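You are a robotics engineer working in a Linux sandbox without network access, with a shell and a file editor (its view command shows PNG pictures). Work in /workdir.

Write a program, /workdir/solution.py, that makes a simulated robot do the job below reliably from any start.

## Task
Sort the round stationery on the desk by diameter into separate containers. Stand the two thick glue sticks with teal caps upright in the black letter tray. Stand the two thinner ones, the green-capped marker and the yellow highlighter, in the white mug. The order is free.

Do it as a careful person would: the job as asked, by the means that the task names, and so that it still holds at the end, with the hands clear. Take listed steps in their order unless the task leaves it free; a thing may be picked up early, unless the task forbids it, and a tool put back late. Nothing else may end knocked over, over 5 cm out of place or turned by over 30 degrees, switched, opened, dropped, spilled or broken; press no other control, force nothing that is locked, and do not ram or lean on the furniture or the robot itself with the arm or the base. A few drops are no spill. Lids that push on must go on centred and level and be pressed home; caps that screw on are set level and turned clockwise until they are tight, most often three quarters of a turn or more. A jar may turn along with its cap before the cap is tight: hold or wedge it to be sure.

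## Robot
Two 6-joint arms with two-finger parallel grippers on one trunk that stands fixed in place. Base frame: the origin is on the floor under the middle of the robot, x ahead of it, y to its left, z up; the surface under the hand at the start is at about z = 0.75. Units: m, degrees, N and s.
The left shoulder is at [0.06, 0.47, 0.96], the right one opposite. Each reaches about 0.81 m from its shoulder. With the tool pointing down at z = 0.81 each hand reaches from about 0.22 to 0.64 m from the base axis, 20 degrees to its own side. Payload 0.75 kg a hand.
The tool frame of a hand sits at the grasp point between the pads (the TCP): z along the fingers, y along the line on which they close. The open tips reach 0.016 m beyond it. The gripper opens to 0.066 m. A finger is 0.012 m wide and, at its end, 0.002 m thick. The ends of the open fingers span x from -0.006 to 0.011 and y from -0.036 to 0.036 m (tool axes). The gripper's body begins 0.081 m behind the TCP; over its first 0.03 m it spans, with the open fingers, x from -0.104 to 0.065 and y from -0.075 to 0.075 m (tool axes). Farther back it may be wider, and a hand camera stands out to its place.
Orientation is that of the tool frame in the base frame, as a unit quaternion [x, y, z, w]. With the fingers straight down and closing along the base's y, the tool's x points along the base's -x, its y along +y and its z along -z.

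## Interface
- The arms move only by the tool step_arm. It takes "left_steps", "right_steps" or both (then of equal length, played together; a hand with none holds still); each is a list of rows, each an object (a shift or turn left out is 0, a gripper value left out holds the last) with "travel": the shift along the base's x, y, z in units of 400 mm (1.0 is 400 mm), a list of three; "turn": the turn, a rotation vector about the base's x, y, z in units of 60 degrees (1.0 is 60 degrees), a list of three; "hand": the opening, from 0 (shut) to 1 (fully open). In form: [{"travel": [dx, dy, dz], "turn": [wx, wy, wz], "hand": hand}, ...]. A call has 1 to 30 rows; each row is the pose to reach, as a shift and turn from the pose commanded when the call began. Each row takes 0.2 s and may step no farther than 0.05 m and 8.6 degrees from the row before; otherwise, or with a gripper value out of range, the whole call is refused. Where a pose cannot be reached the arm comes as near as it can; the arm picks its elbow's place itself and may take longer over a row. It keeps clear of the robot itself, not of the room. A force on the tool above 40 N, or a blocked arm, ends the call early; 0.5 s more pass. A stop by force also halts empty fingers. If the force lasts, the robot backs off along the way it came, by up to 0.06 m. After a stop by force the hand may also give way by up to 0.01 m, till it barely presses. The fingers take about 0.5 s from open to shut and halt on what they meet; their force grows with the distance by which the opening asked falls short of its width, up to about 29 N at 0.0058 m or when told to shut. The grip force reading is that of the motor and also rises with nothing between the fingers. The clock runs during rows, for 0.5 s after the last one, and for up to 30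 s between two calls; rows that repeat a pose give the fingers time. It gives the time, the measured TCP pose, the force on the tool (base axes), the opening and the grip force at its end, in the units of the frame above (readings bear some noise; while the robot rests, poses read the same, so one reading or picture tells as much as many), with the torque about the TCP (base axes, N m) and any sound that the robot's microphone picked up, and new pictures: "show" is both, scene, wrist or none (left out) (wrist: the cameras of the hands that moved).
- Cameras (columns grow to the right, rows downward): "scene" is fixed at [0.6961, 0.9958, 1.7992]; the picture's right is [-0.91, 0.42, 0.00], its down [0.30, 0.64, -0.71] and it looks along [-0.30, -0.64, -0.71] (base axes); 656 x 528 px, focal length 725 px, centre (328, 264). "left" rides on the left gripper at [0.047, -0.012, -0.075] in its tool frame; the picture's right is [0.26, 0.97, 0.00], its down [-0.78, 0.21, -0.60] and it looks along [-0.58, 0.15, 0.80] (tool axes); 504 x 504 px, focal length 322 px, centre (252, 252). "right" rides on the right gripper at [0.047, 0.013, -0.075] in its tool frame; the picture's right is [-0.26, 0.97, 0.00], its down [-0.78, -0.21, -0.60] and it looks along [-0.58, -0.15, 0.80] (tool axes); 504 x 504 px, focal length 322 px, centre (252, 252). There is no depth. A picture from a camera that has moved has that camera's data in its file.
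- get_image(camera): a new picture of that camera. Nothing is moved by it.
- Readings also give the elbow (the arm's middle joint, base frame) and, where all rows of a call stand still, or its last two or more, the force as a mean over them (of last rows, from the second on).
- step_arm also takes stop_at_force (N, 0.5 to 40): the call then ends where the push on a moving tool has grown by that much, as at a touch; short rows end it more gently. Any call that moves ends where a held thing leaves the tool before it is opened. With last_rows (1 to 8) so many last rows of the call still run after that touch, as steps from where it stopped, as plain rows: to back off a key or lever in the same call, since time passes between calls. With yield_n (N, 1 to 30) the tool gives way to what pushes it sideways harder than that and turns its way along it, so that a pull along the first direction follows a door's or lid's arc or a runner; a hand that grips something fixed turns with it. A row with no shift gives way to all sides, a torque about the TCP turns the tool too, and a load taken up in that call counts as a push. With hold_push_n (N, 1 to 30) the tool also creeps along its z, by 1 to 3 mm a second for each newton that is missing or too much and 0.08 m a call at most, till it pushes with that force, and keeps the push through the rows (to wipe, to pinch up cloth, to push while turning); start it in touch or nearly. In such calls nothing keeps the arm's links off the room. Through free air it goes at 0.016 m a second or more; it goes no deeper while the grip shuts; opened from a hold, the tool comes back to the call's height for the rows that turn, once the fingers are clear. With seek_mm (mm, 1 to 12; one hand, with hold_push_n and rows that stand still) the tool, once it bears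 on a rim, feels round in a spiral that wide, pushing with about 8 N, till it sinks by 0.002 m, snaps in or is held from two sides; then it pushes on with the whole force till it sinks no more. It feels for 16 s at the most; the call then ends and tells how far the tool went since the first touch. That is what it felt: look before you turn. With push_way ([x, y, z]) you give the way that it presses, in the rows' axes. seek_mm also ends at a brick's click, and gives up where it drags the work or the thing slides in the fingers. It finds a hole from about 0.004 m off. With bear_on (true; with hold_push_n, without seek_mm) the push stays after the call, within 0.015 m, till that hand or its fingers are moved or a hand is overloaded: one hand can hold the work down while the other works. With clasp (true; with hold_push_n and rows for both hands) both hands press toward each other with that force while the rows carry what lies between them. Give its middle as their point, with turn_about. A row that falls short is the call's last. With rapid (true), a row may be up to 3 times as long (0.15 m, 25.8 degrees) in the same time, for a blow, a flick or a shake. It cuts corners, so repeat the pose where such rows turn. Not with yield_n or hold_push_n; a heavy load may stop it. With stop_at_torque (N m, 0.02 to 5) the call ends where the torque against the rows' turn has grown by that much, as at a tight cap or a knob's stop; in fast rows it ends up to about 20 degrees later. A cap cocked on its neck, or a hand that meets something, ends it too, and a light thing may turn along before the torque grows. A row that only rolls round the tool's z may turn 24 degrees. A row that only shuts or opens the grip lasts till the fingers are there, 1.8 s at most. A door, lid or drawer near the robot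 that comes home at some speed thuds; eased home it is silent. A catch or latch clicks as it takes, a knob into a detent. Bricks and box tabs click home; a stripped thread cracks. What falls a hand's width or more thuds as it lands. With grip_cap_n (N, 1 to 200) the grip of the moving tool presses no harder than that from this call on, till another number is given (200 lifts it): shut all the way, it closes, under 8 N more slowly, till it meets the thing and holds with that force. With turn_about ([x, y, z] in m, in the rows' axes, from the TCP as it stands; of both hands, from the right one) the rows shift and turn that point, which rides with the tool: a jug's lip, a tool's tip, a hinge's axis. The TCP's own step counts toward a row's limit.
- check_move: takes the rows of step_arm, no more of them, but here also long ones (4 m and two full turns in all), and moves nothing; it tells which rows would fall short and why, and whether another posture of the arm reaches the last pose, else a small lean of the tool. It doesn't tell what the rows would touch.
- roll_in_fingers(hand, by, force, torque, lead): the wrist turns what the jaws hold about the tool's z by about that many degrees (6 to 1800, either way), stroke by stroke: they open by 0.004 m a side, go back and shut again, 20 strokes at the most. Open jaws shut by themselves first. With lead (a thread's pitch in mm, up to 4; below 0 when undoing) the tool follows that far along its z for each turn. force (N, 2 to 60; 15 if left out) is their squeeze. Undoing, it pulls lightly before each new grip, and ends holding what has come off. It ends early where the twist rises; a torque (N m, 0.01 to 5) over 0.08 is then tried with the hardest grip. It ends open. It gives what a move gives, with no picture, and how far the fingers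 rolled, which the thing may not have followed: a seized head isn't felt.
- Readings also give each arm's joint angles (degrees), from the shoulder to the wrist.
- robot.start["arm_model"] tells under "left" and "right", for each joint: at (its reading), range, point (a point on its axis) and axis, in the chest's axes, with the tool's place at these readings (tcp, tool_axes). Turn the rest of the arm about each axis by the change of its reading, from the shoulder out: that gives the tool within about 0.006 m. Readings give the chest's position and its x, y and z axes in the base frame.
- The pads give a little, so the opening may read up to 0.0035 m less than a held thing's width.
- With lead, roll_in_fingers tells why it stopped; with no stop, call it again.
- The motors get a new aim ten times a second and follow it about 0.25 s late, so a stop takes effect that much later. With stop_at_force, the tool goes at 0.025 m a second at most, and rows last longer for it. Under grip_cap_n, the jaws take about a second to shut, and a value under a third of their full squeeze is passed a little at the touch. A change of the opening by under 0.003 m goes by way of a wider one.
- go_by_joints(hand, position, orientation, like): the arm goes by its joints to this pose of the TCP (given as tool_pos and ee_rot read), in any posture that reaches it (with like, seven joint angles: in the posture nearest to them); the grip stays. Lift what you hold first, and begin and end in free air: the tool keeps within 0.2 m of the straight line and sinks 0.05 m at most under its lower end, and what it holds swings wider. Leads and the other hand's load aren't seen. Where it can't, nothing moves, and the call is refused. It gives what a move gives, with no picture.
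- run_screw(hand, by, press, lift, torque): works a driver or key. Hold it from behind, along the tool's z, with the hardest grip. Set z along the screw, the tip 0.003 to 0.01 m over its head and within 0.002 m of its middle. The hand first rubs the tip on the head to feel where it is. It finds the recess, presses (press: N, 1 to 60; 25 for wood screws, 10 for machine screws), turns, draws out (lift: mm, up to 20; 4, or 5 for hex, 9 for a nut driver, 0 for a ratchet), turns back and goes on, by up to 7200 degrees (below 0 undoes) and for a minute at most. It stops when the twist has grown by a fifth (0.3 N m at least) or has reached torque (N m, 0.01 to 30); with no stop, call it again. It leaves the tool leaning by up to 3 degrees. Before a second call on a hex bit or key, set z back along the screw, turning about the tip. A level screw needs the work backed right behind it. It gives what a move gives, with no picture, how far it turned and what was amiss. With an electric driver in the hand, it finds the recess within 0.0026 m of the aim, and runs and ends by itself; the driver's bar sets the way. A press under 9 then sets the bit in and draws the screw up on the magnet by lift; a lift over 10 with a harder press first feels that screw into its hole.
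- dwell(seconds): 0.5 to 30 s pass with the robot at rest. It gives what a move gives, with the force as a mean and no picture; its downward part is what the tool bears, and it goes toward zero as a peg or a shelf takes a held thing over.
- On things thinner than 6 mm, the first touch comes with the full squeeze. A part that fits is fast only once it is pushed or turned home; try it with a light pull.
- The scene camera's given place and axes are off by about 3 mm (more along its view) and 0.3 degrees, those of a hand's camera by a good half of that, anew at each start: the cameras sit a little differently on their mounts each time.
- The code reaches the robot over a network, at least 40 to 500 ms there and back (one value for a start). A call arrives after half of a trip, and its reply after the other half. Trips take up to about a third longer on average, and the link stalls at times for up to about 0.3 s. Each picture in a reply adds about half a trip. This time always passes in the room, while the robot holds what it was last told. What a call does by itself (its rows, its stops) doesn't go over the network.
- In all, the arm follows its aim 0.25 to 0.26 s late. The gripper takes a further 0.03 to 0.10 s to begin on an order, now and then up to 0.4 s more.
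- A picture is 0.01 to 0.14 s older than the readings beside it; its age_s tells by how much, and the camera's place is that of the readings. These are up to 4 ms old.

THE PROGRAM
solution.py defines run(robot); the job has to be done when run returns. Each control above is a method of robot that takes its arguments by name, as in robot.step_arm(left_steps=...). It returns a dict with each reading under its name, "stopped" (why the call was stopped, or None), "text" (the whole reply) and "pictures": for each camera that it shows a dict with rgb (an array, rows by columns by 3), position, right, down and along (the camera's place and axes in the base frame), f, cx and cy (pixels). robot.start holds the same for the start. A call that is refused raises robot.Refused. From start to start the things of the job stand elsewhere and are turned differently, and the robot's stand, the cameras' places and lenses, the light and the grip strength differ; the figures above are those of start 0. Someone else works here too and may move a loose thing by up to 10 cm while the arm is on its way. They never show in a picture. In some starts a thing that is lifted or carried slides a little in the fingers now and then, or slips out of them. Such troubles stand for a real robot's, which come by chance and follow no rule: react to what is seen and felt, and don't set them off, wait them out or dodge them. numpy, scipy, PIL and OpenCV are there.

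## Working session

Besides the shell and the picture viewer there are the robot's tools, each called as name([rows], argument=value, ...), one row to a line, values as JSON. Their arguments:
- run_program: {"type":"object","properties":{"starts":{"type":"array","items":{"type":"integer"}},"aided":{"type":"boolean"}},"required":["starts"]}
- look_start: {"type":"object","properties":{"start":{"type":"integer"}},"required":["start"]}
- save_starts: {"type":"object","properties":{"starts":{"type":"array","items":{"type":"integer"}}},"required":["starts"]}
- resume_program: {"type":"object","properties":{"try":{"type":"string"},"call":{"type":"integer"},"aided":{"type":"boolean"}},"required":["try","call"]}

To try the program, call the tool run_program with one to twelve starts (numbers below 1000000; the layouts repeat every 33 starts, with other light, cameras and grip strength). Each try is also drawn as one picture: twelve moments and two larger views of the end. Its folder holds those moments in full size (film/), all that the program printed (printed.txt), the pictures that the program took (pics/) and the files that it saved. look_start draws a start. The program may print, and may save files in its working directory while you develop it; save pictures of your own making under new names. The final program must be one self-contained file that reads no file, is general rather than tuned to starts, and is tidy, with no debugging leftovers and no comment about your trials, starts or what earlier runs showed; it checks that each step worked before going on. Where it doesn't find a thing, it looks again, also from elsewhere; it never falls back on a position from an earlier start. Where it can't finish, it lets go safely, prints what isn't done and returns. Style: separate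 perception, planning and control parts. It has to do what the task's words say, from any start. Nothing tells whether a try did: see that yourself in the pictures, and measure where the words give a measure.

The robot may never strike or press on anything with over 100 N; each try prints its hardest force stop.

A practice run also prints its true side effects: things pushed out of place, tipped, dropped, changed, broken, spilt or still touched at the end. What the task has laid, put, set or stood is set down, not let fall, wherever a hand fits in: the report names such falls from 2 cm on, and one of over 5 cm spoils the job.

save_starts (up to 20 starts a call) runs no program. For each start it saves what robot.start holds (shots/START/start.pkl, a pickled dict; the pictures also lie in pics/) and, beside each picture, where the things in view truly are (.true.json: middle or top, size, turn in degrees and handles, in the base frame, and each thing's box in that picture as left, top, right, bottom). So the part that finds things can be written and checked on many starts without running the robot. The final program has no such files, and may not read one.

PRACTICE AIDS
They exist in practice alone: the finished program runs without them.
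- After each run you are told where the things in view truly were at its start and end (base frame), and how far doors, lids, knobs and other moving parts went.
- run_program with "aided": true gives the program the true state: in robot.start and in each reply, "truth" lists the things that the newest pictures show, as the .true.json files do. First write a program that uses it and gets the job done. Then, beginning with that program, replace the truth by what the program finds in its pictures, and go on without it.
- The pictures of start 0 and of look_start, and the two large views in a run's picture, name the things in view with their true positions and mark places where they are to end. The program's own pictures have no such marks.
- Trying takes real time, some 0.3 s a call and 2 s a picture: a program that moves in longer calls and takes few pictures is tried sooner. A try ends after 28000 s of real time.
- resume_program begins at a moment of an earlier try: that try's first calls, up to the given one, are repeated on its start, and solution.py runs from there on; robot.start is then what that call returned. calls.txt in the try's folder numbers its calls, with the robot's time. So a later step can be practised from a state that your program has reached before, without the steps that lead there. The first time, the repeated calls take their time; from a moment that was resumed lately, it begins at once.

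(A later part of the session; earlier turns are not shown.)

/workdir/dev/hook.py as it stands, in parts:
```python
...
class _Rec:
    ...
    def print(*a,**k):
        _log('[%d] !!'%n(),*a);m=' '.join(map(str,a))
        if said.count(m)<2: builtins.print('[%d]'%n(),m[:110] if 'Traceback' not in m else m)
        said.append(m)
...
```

```bash
cd /workdir; cat dev/doubt.py; cat dev/replay.py; ls runs/014_start19 runs/018_start101; sed -n 105,122p runs/014_start19/calls.txt | cut -c1-200; tail -30 runs/014_start19/printed.txt | cut -c1-200
```

```text
"""For logged tries: looks after which a resting hand's camera is more uncertain than before, and things that jump or get lost."""
from replay import *
from replay import _short
def check(run):
    out=[];last={}
    def sig(w,cam):
        J=w.slopes(w.cameras[cam],w.where(w.cameras[cam])[:3,3]);return norm(np.sqrt(np.diag(J@w.P@J.T))[:3])/DEG
    def each(w,k,r):
        if 'observe' not in vars(w):
            ob=w.observe
            def observe(r):
                a={c:sig(w,c) for c in SIDES};T={t:(None if t.T is None else w.where(t)[:3,3]) for t in w.things}
                t0=time.process_time();ob(r);last['t']=last.get('t',0)+time.process_time()-t0
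                for c in SIDES:
                    if sig(w,c)>max(a[c]*1.5,1): out.append('[%d] doubt %s %.1f->%.1f'%(last['k'],c,a[c],sig(w,c)))
                for t in w.things:
                    if t is w.monitor or T[t] is None: continue
                    if t.T is None: out.append('[%d] lost %s'%(last['k'],t.name))
                    elif norm(w.where(t)[:3,3]-T[t])>(.03 if t is not w.tray else .04): out.append('[%d] jump %s %.0f %s'%(last['k'],t.name,norm(w.where(t)[:3,3]-T[t])/MM,''.join(c[0] for c in t.witnesses)))
            w.observe=observe
        last['k']=k
    w=replay(run,each=each)
    print(run,'%.0fs'%last['t'],'home' if all(w.is_home(t) for t in w.things if isinstance(t.shape,Rod)) else 'NOT HOME','; '.join(out),flush=True)
for run in sys.argv[1:]: check(run)
from tr import *
import re,time,copy
np.set_printoptions(precision=2,suppress=True,linewidth=170)
_h=open('/workdir/dev/hook.py').read();exec(_h[_h.index('_NAMES='):_h.index('_LINES')]);exec(_h[_h.index('def _short'):_h.index('def _instrument')])
def rdir(run): return '/workdir/runs/'+run
def getlog(run): return pickle.load(open(rdir(run)+'/log.pkl','rb'))
def unpack(run,r):
    r=dict(r)
    if isinstance(r.get('pictures'),int):
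        P=pickle.load(open(rdir(run)+'/look_%03d.pkl'%r['pictures'],'rb'))
        r['pictures']={c:{**p,'rgb':cv2.imdecode(np.frombuffer(p['rgb'],'u1'),1)} for c,p in P.items()}
    return r
def replay(run,upto=10**9,show=False,each=None,w=None,frm=0):
    """perception only; grasp and release are inferred from the calls"""
    L=getlog(run)
    if w is None:
        st=unpack(run,L[0][2]);w=World(st);w.observe({**st,'pictures':{'scene':st['pictures']['scene']}});w.lose(w.tray);w.lose(w.monitor)
        if show: print(' [0]',_short(w,st))
    for k,(n,a,r) in enumerate(L):
        if k<=frm or isinstance(r,str): continue
        if k>upto: break
        side=next((s for s in SIDES if s+'_steps' in a),None);rows=a.get('%s_steps'%side,[{}]);hands=[x['hand'] for x in rows if 'hand' in x]
        if hands and hands[-1]>0 and w.held(side): w.release(w.held(side))
        if isinstance(r['pictures'],int):
            if sum(isinstance(x[2],dict) and isinstance(x[2]['pictures'],int) for x in L[1:k])<1+(run>'014'): w.lose(w.monitor)
            r=unpack(run,r);t=time.process_time()
            if each and each(w,k,r): return w
            w.observe(r)
            if show: print(' [%d] %.0fs'%(k,time.process_time()-t),_short(w,r),flush=True)
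        else: w.read(r)
        if hands and hands[-1]==0 and w.openings[side]>.008:
            tp=w.tool(side)[:3,3];rod=min([t for t in w.things if isinstance(t.shape,Rod) and t.T is not None],key=lambda t:t.shape.distance(carry(inv(t.T),tp[None]))[0]);w.grasp(rod,side)
        for s in SIDES:
            if w.held(s) and w.openings[s]<w.held(s).shape.radius: w.lose(w.held(s))
    return w
def reply(run,k): return unpack(run,getlog(run)[k][2])
if __name__=='__main__':
    replay(sys.argv[1],int(sys.argv[2]) if len(sys.argv)>2 else 10**9,True)
runs/014_start19:
calls.txt
film
film.png
log.pkl
look_000.pkl
look_005.pkl
look_010.pkl
look_015.pkl
look_017.pkl
look_020.pkl
look_022.pkl
look_024.pkl
look_026.pkl
look_030.pkl
look_032.pkl
look_035.pkl
look_039.pkl
look_041.pkl
look_044.pkl
look_046.pkl
look_048.pkl
look_051.pkl
look_053.pkl
look_056.pkl
look_059.pkl
look_064.pkl
look_066.pkl
look_068.pkl
look_071.pkl
look_073.pkl
look_076.pkl
look_078.pkl
look_080.pkl
look_083.pkl
look_085.pkl
look_087.pkl
look_090.pkl
look_094.pkl
look_097.pkl
look_099.pkl
look_101.pkl
look_103.pkl
look_106.pkl
look_108.pkl
look_110.pkl
look_113.pkl
look_116.pkl
pics
printed.txt
solution.py
trace.txt

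runs/018_start101:
calls.txt
film
film.png
log.pkl
look_000.pkl
look_005.pkl
look_010.pkl
look_015.pkl
look_017.pkl
look_020.pkl
look_022.pkl
look_024.pkl
look_026.pkl
look_029.pkl
look_032.pkl
look_035.pkl
look_038.pkl
look_040.pkl
look_042.pkl
look_044.pkl
look_046.pkl
look_048.pkl
look_050.pkl
look_052.pkl
look_055.pkl
look_060.pkl
look_062.pkl
look_064.pkl
look_066.pkl
look_068.pkl
look_071.pkl
look_073.pkl
look_076.pkl
look_080.pkl
look_084.pkl
look_086.pkl
look_089.pkl
look_092.pkl
look_094.pkl
look_097.pkl
look_101.pkl
look_104.pkl
look_107.pkl
look_110.pkl
look_113.pkl
pics
printed.txt
solution.py
trace.txt
105 260.1 s step_arm
106 261.1 s step_arm
107 265.6 s step_arm
108 266.6 s step_arm
109 270.3 s step_arm
110 271.3 s step_arm
111 274.6 s step_arm
112 279.1 s step_arm
113 280.0 s step_arm
114 284.4 s go_by_joints
115 285.8 s step_arm
116 286.8 s step_arm
[66] the highlighter is not where it was
[116] Done: the glue sticks stand in the letter tray and the pens in the mug.
```

```bash
cd /workdir/dev; export OMP_NUM_THREADS=1; (python replay.py 014_start19 | tail -6 | cut -c1-700) & (python replay.py 018_start101 16 | cut -c1-700 > /tmp/r101.txt); wait; echo; cat /tmp/r101.txt; cat /workdir/dev/hook.py | head -40
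```

```text
 [103] 1s mug:-2,-3,0S mar@0,-1,0RS hig:-1,-2,-2S^18 fir:0,0,1S sec:1,0,1S let:2,-1,0LS mon:4,-4,0S
 [106] 1s mug:-2,-3,0LS mar@-2,-3,-2RS^9 hig:-1,-2,-2LS^18 fir:0,0,1S sec:1,0,1S let:2,-1,0LS mon:5,-3,0S
 [108] 1s mug:-2,-3,0LRS mar@-2,-4,-1R^10 hig:-1,-2,-2LS^18 fir:0,0,1S sec:1,0,1S let:2,-1,0LS mon:5,-3,0S
 [110] 1s mug:-2,-3,0LS mar@-2,-3,-2^9 hig:-1,-2,-2LS^18 fir:0,0,1S sec:1,0,1S let:2,-1,0LS mon:5,-3,0S
 [113] 1s mug:-2,-3,0LS mar:-35,-59,-64S hig:0,-1,-2LS^18 fir:0,0,1S sec:1,0,1S let:2,-1,0LS mon:5,-3,0S
 [116] 1s mug:-2,-3,0LRS mar:-1,-1,1RS^17 hig:1,-1,-2LRS^19 fir:0,0,1S sec:1,0,1S let:2,-1,0LRS mon:5,-3,0RS

 [0] mug:(303,-163,750)S mar:(247,-32,759)S hig:(246,-348,758)S fir:(298,25,798)S sec:(409,-2,798)S let:- mon:-
 [5] 18s mug:(304,-164,750)S mar:(249,-32,759)S hig:(248,-349,758)S fir:(254,-41,762)S^89 sec:(410,-2,798)LRS let:(345,311,750)LRS mon:(508,-222,750)RS
 [10] 2s mug:(302,-163,750)LRS mar:(247,-30,759)LRS hig:(246,-347,758)LS fir:(298,26,798)LRS sec:(409,-1,799)LRS let:(345,311,750)LRS mon:(509,-220,750)LRS
 [15] 0s mug:(302,-162,750)S mar:(246,-30,759)LS hig:(246,-344,758)S fir:(297,27,799)LS sec:(408,0,799)LRS let:(343,311,750)LRS mon:(508,-220,750)RS


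# ---- development harness
import pickle, time, traceback, builtins
_NAMES={'mug':'mug','marker':'marker pen','highlighter':'highlighter','first glue stick':'glue stick','second glue stick':'glue stick','letter tray':'tray','monitor':'right monitor power key'}
_LINES=[]
def _log(*a): _LINES.append(' '.join(str(x) for x in a))
def _pack(r,k):
    if not isinstance(r,dict): return r
    r=dict(r)
    if r.get('pictures'):
        pickle.dump({c:{**p,'rgb':cv2.imencode('.png',np.ascontiguousarray(p['rgb']))[1].tobytes()} for c,p in r['pictures'].items()},open('look_%03d.pkl'%k,'wb'))
        r['pictures']=k
    return r
class _Rec:
    def __init__(s,robot): s.r=robot;s.start=robot.start;s.Refused=robot.Refused;s.log=[('start',{},_pack(robot.start,0))]
    def __getattr__(s,n):
        def f(**k):
            try: r=getattr(s.r,n)(**k)
            except s.Refused as e: s.log.append((n,k,str(e)));raise
            s.log.append((n,k,_pack(r,len(s.log))))
            if r.get('stopped') and 'force' in r['stopped']: print('STOP',r['stopped'][:70],r['left_width'],r['right_width'])
            return r
        return f
def _short(w,r):
    out=[]
    for t in w.things:
        tag=t.name[:3]+('@' if t.hand else ':')
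        if t.T is None: out.append(tag+'-');continue
        E=w.where(t);c=[]
        for x in r.get('truth',[]):
            if x['name']==_NAMES[t.name]:
                p=np.array(x.get('centre',x.get('top')),float)
                if t is w.mug: p=p-.019*heading(x['yaw']*DEG)-.0475*UP
                if t is w.tray: p=p-.004*UP
                if t is w.monitor: p=p+[-.04,.002,-.116]
                c.append(E[:3,3]-p)
        if t in w.sticks and len(c)==1 and norm(c[0])>.03: c=[]
        e='%.0f,%.0f,%.0f'%tuple(min(c,key=norm)/MM+0) if c else '(%.0f,%.0f,%.0f)'%tuple(E[:3,3]/MM)
        a=np.degrees(np.arccos(np.clip(E[2,2],-1,1)))
```

run_program(starts=[169,170,171,172,173,174,175,176,177,178,179,180])

```text
start 169: the program ran to its end; ended at 304 s after 123 calls; force stops 0; side effects: none; picture: runs/036_start169/film.png
truly, at the start (base frame, m): glue stick middle [0.489, 0.028, 0.798], turned 100.0 degrees; tray top [0.478, 0.289, 0.754], turned 11.0 degrees; glue stick middle [0.534, 0.017, 0.798], turned 127.0 degrees; marker pen middle [0.378, -0.018, 0.759], turned -37.0 degrees; mug middle [0.561, -0.238, 0.797], turned -51.0 degrees; highlighter middle [0.431, -0.292, 0.758], turned -87.0 degrees; right monitor power key middle [0.649, -0.217, 0.866], slid to -0.0 (shut 0.0, open 0.002); right monitor brighter key middle [0.675, -0.218, 0.867], slid to -0.0 (shut 0.0, open 0.002); letter tray middle [0.478, 0.289, 0.782], turned 11.0 degrees
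truly, at the end (base frame, m): glue stick middle [0.495, 0.362, 0.802], turned 57.0 degrees; tray top [0.478, 0.289, 0.754], turned 10.0 degrees; glue stick middle [0.474, 0.289, 0.802], turned -148.0 degrees; marker pen middle [0.543, -0.244, 0.823], turned -51.0 degrees; mug middle [0.561, -0.238, 0.797], turned -51.0 degrees; highlighter middle [0.561, -0.233, 0.816], turned -61.0 degrees
truly, parts that move: right monitor power key slides from 0 (shut) to 2 (open) mm: -0 at the start, -0 to -0 on the way, -0 at the end; right monitor brighter key slides from 0 (shut) to 2 (open) mm: -0 at the start, -0 to -0 on the way, -0 at the end; right monitor screen turns from 0 (shut) to 12 (open) degrees: 1.6 at the start, 1.6 to 1.6 on the way, 1.6 at the end; right monitor tilt joint turns from -5 (shut) to 22 (open) degrees: 0 at the start, 0 to 0 on the way, 0 at the end; right monitor dimmer key slides from 0 (shut) to 2 (open) mm: -0 at the start, -0 to -0 on the way, -0 at the end; right mouse right button slides from 0 (shut) to 1 (open) mm: -0 at the start, -0 to -0 on the way, -0 at the end; right mouse left button slides from 0 (shut) to 1 (open) mm: -0 at the start, -0 to -0 on the way, -0 at the end; right monitor height slide slides from 0 (shut) to 100 (open) mm: 46.7 at the start, 46.7 to 46.7 on the way, 46.7 at the end
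the marker is not where it was
Done: the glue sticks stand in the letter tray and the pens in the mug.

start 170: the program ran to its end; ended at 278 s after 113 calls; force stops 0; side effects: none; picture: runs/036_start170/film.png
truly, at the start (base frame, m): glue stick middle [0.322, 0.08, 0.798], turned -43.0 degrees; tray top [0.436, 0.368, 0.754], turned -80.0 degrees; glue stick middle [0.527, 0.004, 0.798], turned -132.0 degrees; marker pen middle [0.335, -0.159, 0.759], turned 122.0 degrees; mug middle [0.48, -0.235, 0.797], turned -100.0 degrees; highlighter middle [0.346, -0.372, 0.758], turned 52.0 degrees; right monitor power key middle [0.599, -0.217, 0.866], slid to -0.0 (shut 0.0, open 0.002); right monitor brighter key middle [0.625, -0.218, 0.867], slid to -0.0 (shut 0.0, open 0.002); right monitor dimmer key middle [0.647, -0.219, 0.868], slid to -0.0 (shut 0.0, open 0.002)
truly, at the end (base frame, m): glue stick middle [0.436, 0.369, 0.802], turned 23.0 degrees; tray top [0.436, 0.368, 0.754], turned -80.0 degrees; glue stick middle [0.371, 0.33, 0.802], turned -72.0 degrees; marker pen middle [0.492, -0.235, 0.823], turned -91.0 degrees; mug middle [0.48, -0.235, 0.797], turned -100.0 degrees; highlighter middle [0.471, -0.208, 0.816], turned 107.0 degrees; right monitor power key middle [0.599, -0.217, 0.866], slid to -0.0 (shut 0.0, open 0.002)
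truly, parts that move: right monitor power key slides from 0 (shut) to 2 (open) mm: -0 at the start, -0 to -0 on the way, -0 at the end; right monitor brighter key slides from 0 (shut) to 2 (open) mm: -0 at the start, -0 to -0 on the way, -0 at the end; right monitor dimmer key slides from 0 (shut) to 2 (open) mm: -0 at the start, -0 to -0 on the way, -0 at the end; right monitor screen turns from 0 (shut) to 12 (open) degrees: 1.6 at the start, 1.6 to 1.6 on the way, 1.6 at the end; right monitor tilt joint turns from -5 (shut) to 22 (open) degrees: 0 at the start, 0 to 0 on the way, 0 at the end; right mouse right button slides from 0 (shut) to 1 (open) mm: -0 at the start, -0 to -0 on the way, -0 at the end; right mouse left button slides from 0 (shut) to 1 (open) mm: -0 at the start, -0 to -0 on the way, -0 at the end
Done: the glue sticks stand in the letter tray and the pens in the mug.

start 171: the program ran to its end; ended at 263 s after 111 calls; force stops 0; side effects: none; picture: runs/036_start171/film.png
truly, at the start (base frame, m): glue stick middle [0.3, 0.232, 0.798], turned -145.0 degrees; tray top [0.419, 0.505, 0.754], turned 1.0 degrees; glue stick middle [0.541, 0.215, 0.798], turned -88.0 degrees; marker pen middle [0.374, 0.092, 0.759], turned -6.0 degrees; mug middle [0.455, -0.059, 0.797], turned 164.0 degrees; highlighter middle [0.423, -0.23, 0.758], turned -19.0 degrees; right monitor power key middle [0.599, -0.167, 0.866], slid to -0.0 (shut 0.0, open 0.002); letter tray middle [0.419, 0.505, 0.782], turned 1.0 degrees
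truly, at the end (base frame, m): glue stick middle [0.42, 0.507, 0.802], turned -82.0 degrees; tray top [0.419, 0.505, 0.754], turned 1.0 degrees; glue stick middle [0.39, 0.433, 0.802], turned 13.0 degrees; marker pen middle [0.473, -0.077, 0.82], turned -30.0 degrees; mug middle [0.455, -0.059, 0.797], turned 164.0 degrees; highlighter middle [0.487, -0.065, 0.816], turned 31.0 degrees
truly, parts that move: right monitor power key slides from 0 (shut) to 2 (open) mm: -0 at the start, -0 to -0 on the way, -0 at the end; folder cover turns from 0 (shut) to 180 (open) degrees: 180 at the start, 180 to 180 on the way, 180 at the end; right monitor tilt joint turns from -5 (shut) to 22 (open) degrees: 0 at the start, 0 to 0 on the way, 0 at the end; right monitor screen turns from 0 (shut) to 12 (open) degrees: 1.6 at the start, 1.6 to 1.6 on the way, 1.6 at the end; right monitor height slide slides from 0 (shut) to 100 (open) mm: 46.7 at the start, 46.7 to 46.7 on the way, 46.7 at the end; right mouse left button slides from 0 (shut) to 1 (open) mm: -0 at the start, -0 to -0 on the way, -0 at the end; right mouse right button slides from 0 (shut) to 1 (open) mm: -0 at the start, -0 to -0 on the way, -0 at the end; right monitor dimmer key slides from 0 (shut) to 2 (open) mm: -0 at the start, -0 to -0 on the way, -0 at the end
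Done: the glue sticks stand in the letter tray and the pens in the mug.

start 172: the program ran to its end; ended at 282 s after 126 calls; force stops 0; side effects: none; picture: runs/036_start172/film.png
truly, at the start (base frame, m): glue stick middle [0.37, 0.114, 0.798], turned 120.0 degrees; tray top [0.453, 0.383, 0.754], turned 180.0 degrees; glue stick middle [0.547, -0.058, 0.798], turned 71.0 degrees; marker pen middle [0.384, -0.165, 0.759], turned -99.0 degrees; mug middle [0.53, 0.045, 0.797], turned 107.0 degrees; highlighter middle [0.338, -0.357, 0.758], turned -141.0 degrees; right monitor power key middle [0.599, -0.217, 0.866], slid to -0.0 (shut 0.0, open 0.002); letter tray middle [0.453, 0.383, 0.782], turned 180.0 degrees
truly, at the end (base frame, m): glue stick middle [0.489, 0.452, 0.802], turned 166.0 degrees; tray top [0.453, 0.383, 0.754], turned 180.0 degrees; glue stick middle [0.459, 0.381, 0.802], turned -170.0 degrees; marker pen middle [0.553, 0.018, 0.823], turned 28.0 degrees; mug middle [0.53, 0.045, 0.797], turned 107.0 degrees; highlighter middle [0.544, 0.037, 0.815], turned -162.0 degrees
truly, parts that move: right monitor power key slides from 0 (shut) to 2 (open) mm: -0 at the start, -0 to -0 on the way, -0 at the end; right monitor screen turns from 0 (shut) to 12 (open) degrees: 1.6 at the start, 1.6 to 1.6 on the way, 1.6 at the end; right mouse right button slides from 0 (shut) to 1 (open) mm: -0 at the start, -0 to -0 on the way, -0 at the end; right mouse left button slides from 0 (shut) to 1 (open) mm: -0 at the start, -0 to -0 on the way, -0 at the end; right monitor brighter key slides from 0 (shut) to 2 (open) mm: -0 at the start, -0 to -0 on the way, -0 at the end; right monitor dimmer key slides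 from 0 (shut) to 2 (open) mm: -0 at the start, -0 to -0 on the way, -0 at the end; folder cover turns from 0 (shut) to 180 (open) degrees: 180 at the start, 180 to 180 on the way, 180 at the end; right monitor tilt joint turns from -5 (shut) to 22 (open) degrees: 0 at the start, 0 to 0 on the way, 0 at the end
Done: the glue sticks stand in the letter tray and the pens in the mug.

start 173: the program ran to its end; ended at 271 s after 115 calls; force stops 0; side effects: none; picture: runs/036_start173/film.png
truly, at the start (base frame, m): glue stick middle [0.523, 0.143, 0.798], turned 101.0 degrees; tray top [0.48, 0.414, 0.754], turned -104.0 degrees; glue stick middle [0.447, 0.166, 0.798], turned -124.0 degrees; marker pen middle [0.416, -0.147, 0.759], turned 82.0 degrees; mug middle [0.59, -0.098, 0.797], turned 92.0 degrees; highlighter middle [0.439, -0.32, 0.758], turned -131.0 degrees; letter tray middle [0.48, 0.414, 0.782], turned -104.0 degrees; right monitor power key middle [0.649, -0.167, 0.866], slid to -0.0 (shut 0.0, open 0.002)
truly, at the end (base frame, m): glue stick middle [0.478, 0.413, 0.802], turned 145.0 degrees; tray top [0.48, 0.414, 0.754], turned -104.0 degrees; glue stick middle [0.554, 0.427, 0.802], turned -96.0 degrees; marker pen middle [0.574, -0.13, 0.824], turned 39.0 degrees; mug middle [0.59, -0.098, 0.797], turned 92.0 degrees; highlighter middle [0.599, -0.123, 0.815], turned -49.0 degrees
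truly, parts that move: right monitor power key slides from 0 (shut) to 2 (open) mm: -0 at the start, -0 to -0 on the way, -0 at the end; right monitor brighter key slides from 0 (shut) to 2 (open) mm: -0 at the start, -0 to -0 on the way, -0 at the end; right monitor dimmer key slides from 0 (shut) to 2 (open) mm: -0 at the start, -0 to -0 on the way, -0 at the end; folder cover turns from 0 (shut) to 180 (open) degrees: 180 at the start, 180 to 180 on the way, 180 at the end; right monitor screen turns from 0 (shut) to 12 (open) degrees: 1.6 at the start, 1.6 to 1.6 on the way, 1.6 at the end; right mouse right button slides from 0 (shut) to 1 (open) mm: -0 at the start, -0 to -0 on the way, -0 at the end; right mouse left button slides from 0 (shut) to 1 (open) mm: -0 at the start, -0 to -0 on the way, -0 at the end
the marker is not where it was
Done: the glue sticks stand in the letter tray and the pens in the mug.

start 174: the program ran to its end; ended at 272 s after 116 calls; force stops 0; side effects: none; picture: runs/036_start174/film.png
truly, at the start (base frame, m): glue stick middle [0.412, -0.06, 0.798], turned 82.0 degrees; tray top [0.44, 0.186, 0.754], turned -94.0 degrees; glue stick middle [0.474, -0.071, 0.798], turned -98.0 degrees; marker pen middle [0.328, -0.079, 0.759], turned 134.0 degrees; mug middle [0.466, -0.221, 0.797], turned 163.0 degrees; highlighter middle [0.429, -0.455, 0.758], turned 10.0 degrees; letter tray middle [0.44, 0.186, 0.782], turned -94.0 degrees; right monitor power key middle [0.599, -0.267, 0.866], slid to -0.0 (shut 0.0, open 0.002); right monitor brighter key middle [0.625, -0.268, 0.867], slid to -0.0 (shut 0.0, open 0.002); right monitor dimmer key middle [0.647, -0.269, 0.868], slid to -0.0 (shut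 0.0, open 0.002)
truly, at the end (base frame, m): glue stick middle [0.373, 0.219, 0.802], turned 131.0 degrees; tray top [0.44, 0.186, 0.754], turned -94.0 degrees; glue stick middle [0.442, 0.184, 0.802], turned -138.0 degrees; marker pen middle [0.465, -0.222, 0.824], turned -34.0 degrees; mug middle [0.466, -0.221, 0.797], turned 163.0 degrees; highlighter middle [0.483, -0.238, 0.815], turned -99.0 degrees; right monitor power key middle [0.599, -0.267, 0.866], slid to -0.0 (shut 0.0, open 0.002)
truly, parts that move: right monitor power key slides from 0 (shut) to 2 (open) mm: -0 at the start, -0 to -0 on the way, -0 at the end; right monitor brighter key slides from 0 (shut) to 2 (open) mm: -0 at the start, -0 to -0 on the way, -0 at the end; right monitor dimmer key slides from 0 (shut) to 2 (open) mm: -0 at the start, -0 to -0 on the way, -0 at the end; right monitor screen turns from 0 (shut) to 12 (open) degrees: 1.6 at the start, 1.6 to 1.6 on the way, 1.6 at the end; right mouse left button slides from 0 (shut) to 1 (open) mm: -0 at the start, -0 to -0 on the way, -0 at the end; right mouse right button slides from 0 (shut) to 1 (open) mm: -0 at the start, -0 to -0 on the way, -0 at the end; right mouse wheel turns from 0 (shut) to 360 (open) degrees: 0 at the start, 0 to 0 on the way, 0 at the end
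Done: the glue sticks stand in the letter tray and the pens in the mug.

start 175: the program ran to its end; ended at 247 s after 108 calls; force stops 0; side effects: none; picture: runs/036_start175/film.png
truly, at the start (base frame, m): glue stick middle [0.509, 0.022, 0.798], turned 91.0 degrees; tray top [0.483, 0.306, 0.754], turned 90.0 degrees; glue stick middle [0.578, -0.012, 0.798], turned -58.0 degrees; marker pen middle [0.408, -0.192, 0.759], turned -152.0 degrees; mug middle [0.549, -0.127, 0.797], turned -179.0 degrees; highlighter middle [0.487, -0.379, 0.758], turned 166.0 degrees; letter tray middle [0.483, 0.306, 0.782], turned 90.0 degrees; right monitor power key middle [0.649, -0.267, 0.866], slid to -0.0 (shut 0.0, open 0.002); right monitor brighter key middle [0.675, -0.268, 0.867], slid to -0.0 (shut 0.0, open 0.002); right monitor dimmer key middle [0.697, -0.269, 0.868], slid to -0.0 (shut 0.0, open 0.002)
truly, at the end (base frame, m): glue stick middle [0.481, 0.305, 0.802], turned 134.0 degrees; tray top [0.483, 0.306, 0.754], turned 90.0 degrees; glue stick middle [0.415, 0.337, 0.802], turned 17.0 degrees; marker pen middle [0.584, -0.138, 0.823], turned 24.0 degrees; mug middle [0.549, -0.127, 0.797], turned -179.0 degrees; highlighter middle [0.578, -0.118, 0.816], turned 17.0 degrees
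truly, parts that move: right monitor power key slides from 0 (shut) to 2 (open) mm: -0 at the start, -0 to -0 on the way, -0 at the end; right monitor brighter key slides from 0 (shut) to 2 (open) mm: -0 at the start, -0 to -0 on the way, -0 at the end; right monitor dimmer key slides from 0 (shut) to 2 (open) mm: -0 at the start, -0 to -0 on the way, -0 at the end; right monitor screen turns from 0 (shut) to 12 (open) degrees: 1.6 at the start, 1.6 to 1.6 on the way, 1.6 at the end
Done: the glue sticks stand in the letter tray and the pens in the mug.

start 176: the program ran to its end; ended at 267 s after 111 calls; force stops 0; side effects: none; picture: runs/036_start176/film.png
truly, at the start (base frame, m): glue stick middle [0.392, 0.095, 0.798], turned 132.0 degrees; tray top [0.464, 0.385, 0.754], turned 3.0 degrees; glue stick middle [0.495, 0.041, 0.798], turned 178.0 degrees; marker pen middle [0.342, -0.104, 0.759], turned 170.0 degrees; mug middle [0.532, -0.073, 0.797], turned 123.0 degrees; highlighter middle [0.378, -0.237, 0.758], turned 4.0 degrees; letter tray middle [0.464, 0.385, 0.782], turned 3.0 degrees
truly, at the end (base frame, m): glue stick middle [0.492, 0.454, 0.802], turned 162.0 degrees; tray top [0.464, 0.385, 0.754], turned 3.0 degrees; glue stick middle [0.463, 0.383, 0.802], turned 148.0 degrees; marker pen middle [0.521, -0.094, 0.824], turned -122.0 degrees; mug middle [0.532, -0.073, 0.797], turned 122.0 degrees; highlighter middle [0.551, -0.081, 0.815], turned 47.0 degrees
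truly, parts that move: right monitor screen turns from 0 (shut) to 12 (open) degrees: 1.6 at the start, 1.6 to 1.6 on the way, 1.6 at the end; right monitor power key slides from 0 (shut) to 2 (open) mm: -0 at the start, -0 to -0 on the way, -0 at the end; right monitor brighter key slides from 0 (shut) to 2 (open) mm: -0 at the start, -0 to -0 on the way, -0 at the end; right monitor dimmer key slides from 0 (shut) to 2 (open) mm: -0 at the start, -0 to -0 on the way, -0 at the end; right monitor tilt joint turns from -5 (shut) to 22 (open) degrees: 0 at the start, 0 to 0 on the way, 0 at the end; right monitor height slide slides from 0 (shut) to 100 (open) mm: 46.7 at the start, 46.7 to 46.7 on the way, 46.7 at the end; folder cover turns from 0 (shut) to 180 (open) degrees: 180 at the start, 180 to 180 on the way, 180 at the end; right mouse left button slides from 0 (shut) to 1 (open) mm: -0 at the start, -0 to -0 on the way, -0 at the end
Done: the glue sticks stand in the letter tray and the pens in the mug.

start 177: the program ran to its end; ended at 330 s after 134 calls; force stops 0; side effects: none; picture: runs/036_start177/film.png
truly, at the start (base frame, m): glue stick middle [0.377, 0.022, 0.798], turned -17.0 degrees; tray top [0.498, 0.449, 0.755], turned -87.0 degrees; glue stick middle [0.489, 0.007, 0.798], turned 98.0 degrees; marker pen middle [0.434, -0.067, 0.759], turned -90.0 degrees; mug middle [0.586, -0.094, 0.797], turned -115.0 degrees; highlighter middle [0.508, -0.258, 0.758], turned -141.0 degrees; right monitor power key middle [0.649, -0.217, 0.866], slid to -0.0 (shut 0.0, open 0.002); right monitor brighter key middle [0.675, -0.218, 0.867], slid to -0.0 (shut 0.0, open 0.002); right monitor dimmer key middle [0.697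, -0.219, 0.868], slid to -0.0 (shut 0.0, open 0.002); letter tray middle [0.498, 0.449, 0.783], turned -87.0 degrees
truly, at the end (base frame, m): glue stick middle [0.502, 0.448, 0.803], turned 68.0 degrees; tray top [0.498, 0.449, 0.755], turned -87.0 degrees; glue stick middle [0.432, 0.414, 0.803], turned 159.0 degrees; marker pen middle [0.61, -0.085, 0.822], turned 33.0 degrees; mug middle [0.586, -0.094, 0.797], turned -115.0 degrees; highlighter middle [0.602, -0.067, 0.815], turned 31.0 degrees
truly, parts that move: right monitor power key slides from 0 (shut) to 2 (open) mm: -0 at the start, -0 to -0 on the way, -0 at the end; right monitor brighter key slides from 0 (shut) to 2 (open) mm: -0 at the start, -0 to -0 on the way, -0 at the end; right monitor dimmer key slides from 0 (shut) to 2 (open) mm: -0 at the start, -0 to -0 on the way, -0 at the end; folder cover turns from 0 (shut) to 180 (open) degrees: 180 at the start, 180 to 180 on the way, 180 at the end; right monitor tilt joint turns from -5 (shut) to 22 (open) degrees: 0 at the start, 0 to 0 on the way, 0 at the end; right monitor screen turns from 0 (shut) to 12 (open) degrees: 1.6 at the start, 1.6 to 1.6 on the way, 1.6 at the end
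the right arm was stopped in row 13 (right hand): the held thing left the tool; the commanded pose is now the measured one
the highlighter slipped out of the hand
Done: the glue sticks stand in the letter tray and the pens in the mug.

start 178: the program ran to its end; ended at 300 s after 112 calls; force stops 0; side effects: none; picture: runs/036_start178/film.png
truly, at the start (base frame, m): glue stick middle [0.404, 0.106, 0.798], turned -47.0 degrees; tray top [0.509, 0.351, 0.755], turned -13.0 degrees; glue stick middle [0.568, 0.075, 0.798], turned 132.0 degrees; marker pen middle [0.366, -0.085, 0.759], turned -105.0 degrees; mug middle [0.553, -0.131, 0.797], turned 120.0 degrees; highlighter middle [0.454, -0.405, 0.758], turned -34.0 degrees; letter tray middle [0.509, 0.351, 0.783], turned -13.0 degrees; right monitor power key middle [0.649, -0.217, 0.866], slid to -0.0 (shut 0.0, open 0.002)
truly, at the end (base frame, m): glue stick middle [0.52, 0.275, 0.803], turned -3.0 degrees; tray top [0.509, 0.351, 0.755], turned -13.0 degrees; glue stick middle [0.506, 0.35, 0.803], turned -169.0 degrees; marker pen middle [0.544, -0.137, 0.824], turned 176.0 degrees; mug middle [0.553, -0.131, 0.797], turned 120.0 degrees; highlighter middle [0.576, -0.146, 0.815], turned 35.0 degrees
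truly, parts that move: right monitor power key slides from 0 (shut) to 2 (open) mm: -0 at the start, -0 to -0 on the way, -0 at the end; right monitor brighter key slides from 0 (shut) to 2 (open) mm: -0 at the start, -0 to -0 on the way, -0 at the end; right monitor dimmer key slides from 0 (shut) to 2 (open) mm: -0 at the start, -0 to -0 on the way, -0 at the end; right monitor screen turns from 0 (shut) to 12 (open) degrees: 1.6 at the start, 1.6 to 1.6 on the way, 1.6 at the end; right monitor tilt joint turns from -5 (shut) to 22 (open) degrees: 0 at the start, 0 to 0 on the way, 0 at the end; stapler arm turns from 0 (shut) to 9 (open) degrees: -0 at the start, -0 to -0 on the way, -0 at the end; right mouse right button slides from 0 (shut) to 1 (open) mm: -0 at the start, -0 to -0 on the way, -0 at the end
Done: the glue sticks stand in the letter tray and the pens in the mug.

start 179: the program ran to its end; ended at 265 s after 111 calls; force stops 0; side effects: none; picture: runs/036_start179/film.png
truly, at the start (base frame, m): glue stick middle [0.352, 0.018, 0.798], turned 143.0 degrees; tray top [0.471, 0.275, 0.754], turned 100.0 degrees; glue stick middle [0.613, 0.062, 0.798], turned -37.0 degrees; marker pen middle [0.374, -0.2, 0.759], turned -57.0 degrees; mug middle [0.526, -0.093, 0.797], turned -4.0 degrees; highlighter middle [0.466, -0.211, 0.758], turned 116.0 degrees; right monitor power key middle [0.649, -0.267, 0.866], slid to -0.0 (shut 0.0, open 0.002); right monitor brighter key middle [0.675, -0.268, 0.867], slid to -0.0 (shut 0.0, open 0.002); right monitor dimmer key middle [0.697, -0.269, 0.868], slid to -0.0 (shut 0.0, open 0.002); letter tray middle [0.471, 0.275, 0.782], turned 100.0 degrees
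truly, at the end (base frame, m): glue stick middle [0.535, 0.317, 0.802], turned -173.0 degrees; tray top [0.471, 0.275, 0.754], turned 100.0 degrees; glue stick middle [0.472, 0.272, 0.802], turned 8.0 degrees; marker pen middle [0.489, -0.096, 0.824], turned -11.0 degrees; mug middle [0.526, -0.093, 0.797], turned -4.0 degrees; highlighter middle [0.512, -0.101, 0.814], turned 100.0 degrees
truly, parts that move: right monitor power key slides from 0 (shut) to 2 (open) mm: -0 at the start, -0 to -0 on the way, -0 at the end; right monitor brighter key slides from 0 (shut) to 2 (open) mm: -0 at the start, -0 to -0 on the way, -0 at the end; right monitor dimmer key slides from 0 (shut) to 2 (open) mm: -0 at the start, -0 to -0 on the way, -0 at the end; right monitor screen turns from 0 (shut) to 12 (open) degrees: 1.6 at the start, 1.6 to 1.6 on the way, 1.6 at the end; folder cover turns from 0 (shut) to 180 (open) degrees: 180 at the start, 180 to 180 on the way, 180 at the end
Done: the glue sticks stand in the letter tray and the pens in the mug.

start 180: the program ran to its end; ended at 270 s after 132 calls; force stops 0; side effects: none; picture: runs/036_start180/film.png
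truly, at the start (base frame, m): glue stick middle [0.316, -0.005, 0.798], turned 98.0 degrees; tray top [0.423, 0.343, 0.754], turned -76.0 degrees; glue stick middle [0.503, 0.014, 0.798], turned -32.0 degrees; marker pen middle [0.336, -0.111, 0.759], turned 30.0 degrees; mug middle [0.532, -0.111, 0.797], turned -119.0 degrees; highlighter middle [0.444, -0.367, 0.758], turned -92.0 degrees; right monitor power key middle [0.599, -0.267, 0.866], slid to -0.0 (shut 0.0, open 0.002); right monitor brighter key middle [0.625, -0.268, 0.867], slid to -0.0 (shut 0.0, open 0.002); right monitor dimmer key middle [0.647, -0.269, 0.868], slid to -0.0 (shut 0.0, open 0.002); letter tray middle [0.423, 0.343, 0.782], turned -76.0 degrees
truly, at the end (base frame, m): glue stick middle [0.428, 0.343, 0.802], turned 124.0 degrees; tray top [0.423, 0.343, 0.754], turned -76.0 degrees; glue stick middle [0.488, 0.392, 0.802], turned -86.0 degrees; marker pen middle [0.53, -0.083, 0.824], turned 2.0 degrees; mug middle [0.532, -0.111, 0.797], turned -119.0 degrees; highlighter middle [0.552, -0.089, 0.815], turned 41.0 degrees; right monitor power key middle [0.599, -0.267, 0.866], slid to -0.0 (shut 0.0, open 0.002); letter tray middle [0.423, 0.343, 0.782], turned -76.0 degrees
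truly, parts that move: right monitor power key slides from 0 (shut) to 2 (open) mm: -0 at the start, -0 to -0 on the way, -0 at the end; right monitor brighter key slides from 0 (shut) to 2 (open) mm: -0 at the start, -0 to -0 on the way, -0 at the end; right monitor dimmer key slides from 0 (shut) to 2 (open) mm: -0 at the start, -0 to -0 on the way, -0 at the end; right monitor screen turns from 0 (shut) to 12 (open) degrees: 1.6 at the start, 1.6 to 1.6 on the way, 1.6 at the end
the right arm was stopped in row 11 (right hand): the held thing left the tool; the commanded pose is now the measured one
the highlighter slipped out of the hand
the highlighter is not where it was
Done: the glue sticks stand in the letter tray and the pens in the mug.
```

```bash
cd /workdir; cat > /tmp/endcheck.py <<'E'
import numpy as np
# start: sticks(x,y,z), tray(x,y,yaw), marker, highlighter, mug(x,y,yaw)
D={169:([(.495,.362,.802),(.474,.289,.802)],(.478,.289,10),(.543,-.244,.823),(.561,-.233,.816),(.561,-.238,-51)),
170:([(.436,.369,.802),(.371,.33,.802)],(.436,.368,-80),(.492,-.235,.823),(.471,-.208,.816),(.48,-.235,-100)),
171:([(.42,.507,.802),(.39,.433,.802)],(.419,.505,1),(.473,-.077,.82),(.487,-.065,.816),(.455,-.059,164)),
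172:([(.489,.452,.802),(.459,.381,.802)],(.453,.383,180),(.553,.018,.823),(.544,.037,.815),(.53,.045,107)),
173:([(.478,.413,.802),(.554,.427,.802)],(.48,.414,-104),(.574,-.13,.824),(.599,-.123,.815),(.59,-.098,92)),
174:([(.373,.219,.802),(.442,.184,.802)],(.44,.186,-94),(.465,-.222,.824),(.483,-.238,.815),(.466,-.221,163)),
175:([(.481,.305,.802),(.415,.337,.802)],(.483,.306,90),(.584,-.138,.823),(.578,-.118,.816),(.549,-.127,-179)),
176:([(.492,.454,.802),(.463,.383,.802)],(.464,.385,3),(.521,-.094,.824),(.551,-.081,.815),(.532,-.073,122)),
177:([(.502,.448,.803),(.432,.414,.803)],(.498,.449,-87),(.61,-.085,.822),(.602,-.067,.815),(.586,-.094,-115)),
178:([(.52,.275,.803),(.506,.35,.803)],(.509,.351,-13),(.544,-.137,.824),(.576,-.146,.815),(.553,-.131,120)),
179:([(.535,.317,.802),(.472,.272,.802)],(.471,.275,100),(.489,-.096,.824),(.512,-.101,.814),(.526,-.093,-4)),
180:([(.428,.343,.802),(.488,.392,.802)],(.423,.343,-76),(.53,-.083,.824),(.552,-.089,.815),(.532,-.111,-119))}
for s,(st,tr,m,h,mug) in D.items():
    a=np.radians(mug[2]);c=np.array(mug[:2])-.019*np.array([np.cos(a),np.sin(a)])
    print(s,'sticks from tray middle mm',[round(1e3*np.hypot(p[0]-tr[0],p[1]-tr[1])) for p in st],'pens from mug axis mm',[round(1e3*np.linalg.norm(np.array(p[:2])-c)) for p in (m,h)])
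E
python /tmp/endcheck.py; ls runs/036_start169 runs/036_start169/film; ls runs/036_start169/pics | head -50
```

```text
169 sticks from tray middle mm [75, 4] pens from mug axis mm [22, 15]
170 sticks from tray middle mm [1, 75] pens from mug axis mm [21, 15]
171 sticks from tray middle mm [2, 78] pens from mug axis mm [13, 14]
172 sticks from tray middle mm [78, 6] pens from mug axis mm [20, 13]
173 sticks from tray middle mm [2, 75] pens from mug axis mm [21, 10]
174 sticks from tray middle mm [75, 3] pens from mug axis mm [20, 12]
175 sticks from tray middle mm [2, 75] pens from mug axis mm [20, 13]
176 sticks from tray middle mm [74, 2] pens from mug axis mm [22, 12]
177 sticks from tray middle mm [4, 75] pens from mug axis mm [18, 13]
178 sticks from tray middle mm [77, 3] pens from mug axis mm [21, 14]
179 sticks from tray middle mm [77, 3] pens from mug axis mm [19, 11]
180 sticks from tray middle mm [5, 81] pens from mug axis mm [16, 12]
runs/036_start169:
calls.txt
film
film.png
pics
printed.txt
solution.py

runs/036_start169/film:
00_0s.png
01_37s.png
02_69s.png
03_88s.png
04_106s.png
05_143s.png
06_168s.png
07_206s.png
08_235s.png
09_258s.png
10_296s.png
11_304s.png
000_left.json
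000_left.png
000_right.json
000_right.png
000_scene.json
000_scene.png
006_left.json
006_left.png
006_right.json
006_right.png
006_scene.json
006_scene.png
012_left.json
012_left.png
012_right.json
012_right.png
012_scene.json
012_scene.png
018_left.json
018_left.png
018_right.json
018_right.png
018_scene.json
018_scene.png
021_left.json
021_left.png
021_right.json
021_right.png
021_scene.json
021_scene.png
023_left.json
023_left.png
023_right.json
023_right.png
023_scene.json
023_scene.png
025_left.json
025_left.png
025_right.json
025_right.png
025_scene.json
025_scene.png
027_left.json
027_left.png
027_right.json
027_right.png
027_scene.json
027_scene.png
031_left.json
031_left.png
```

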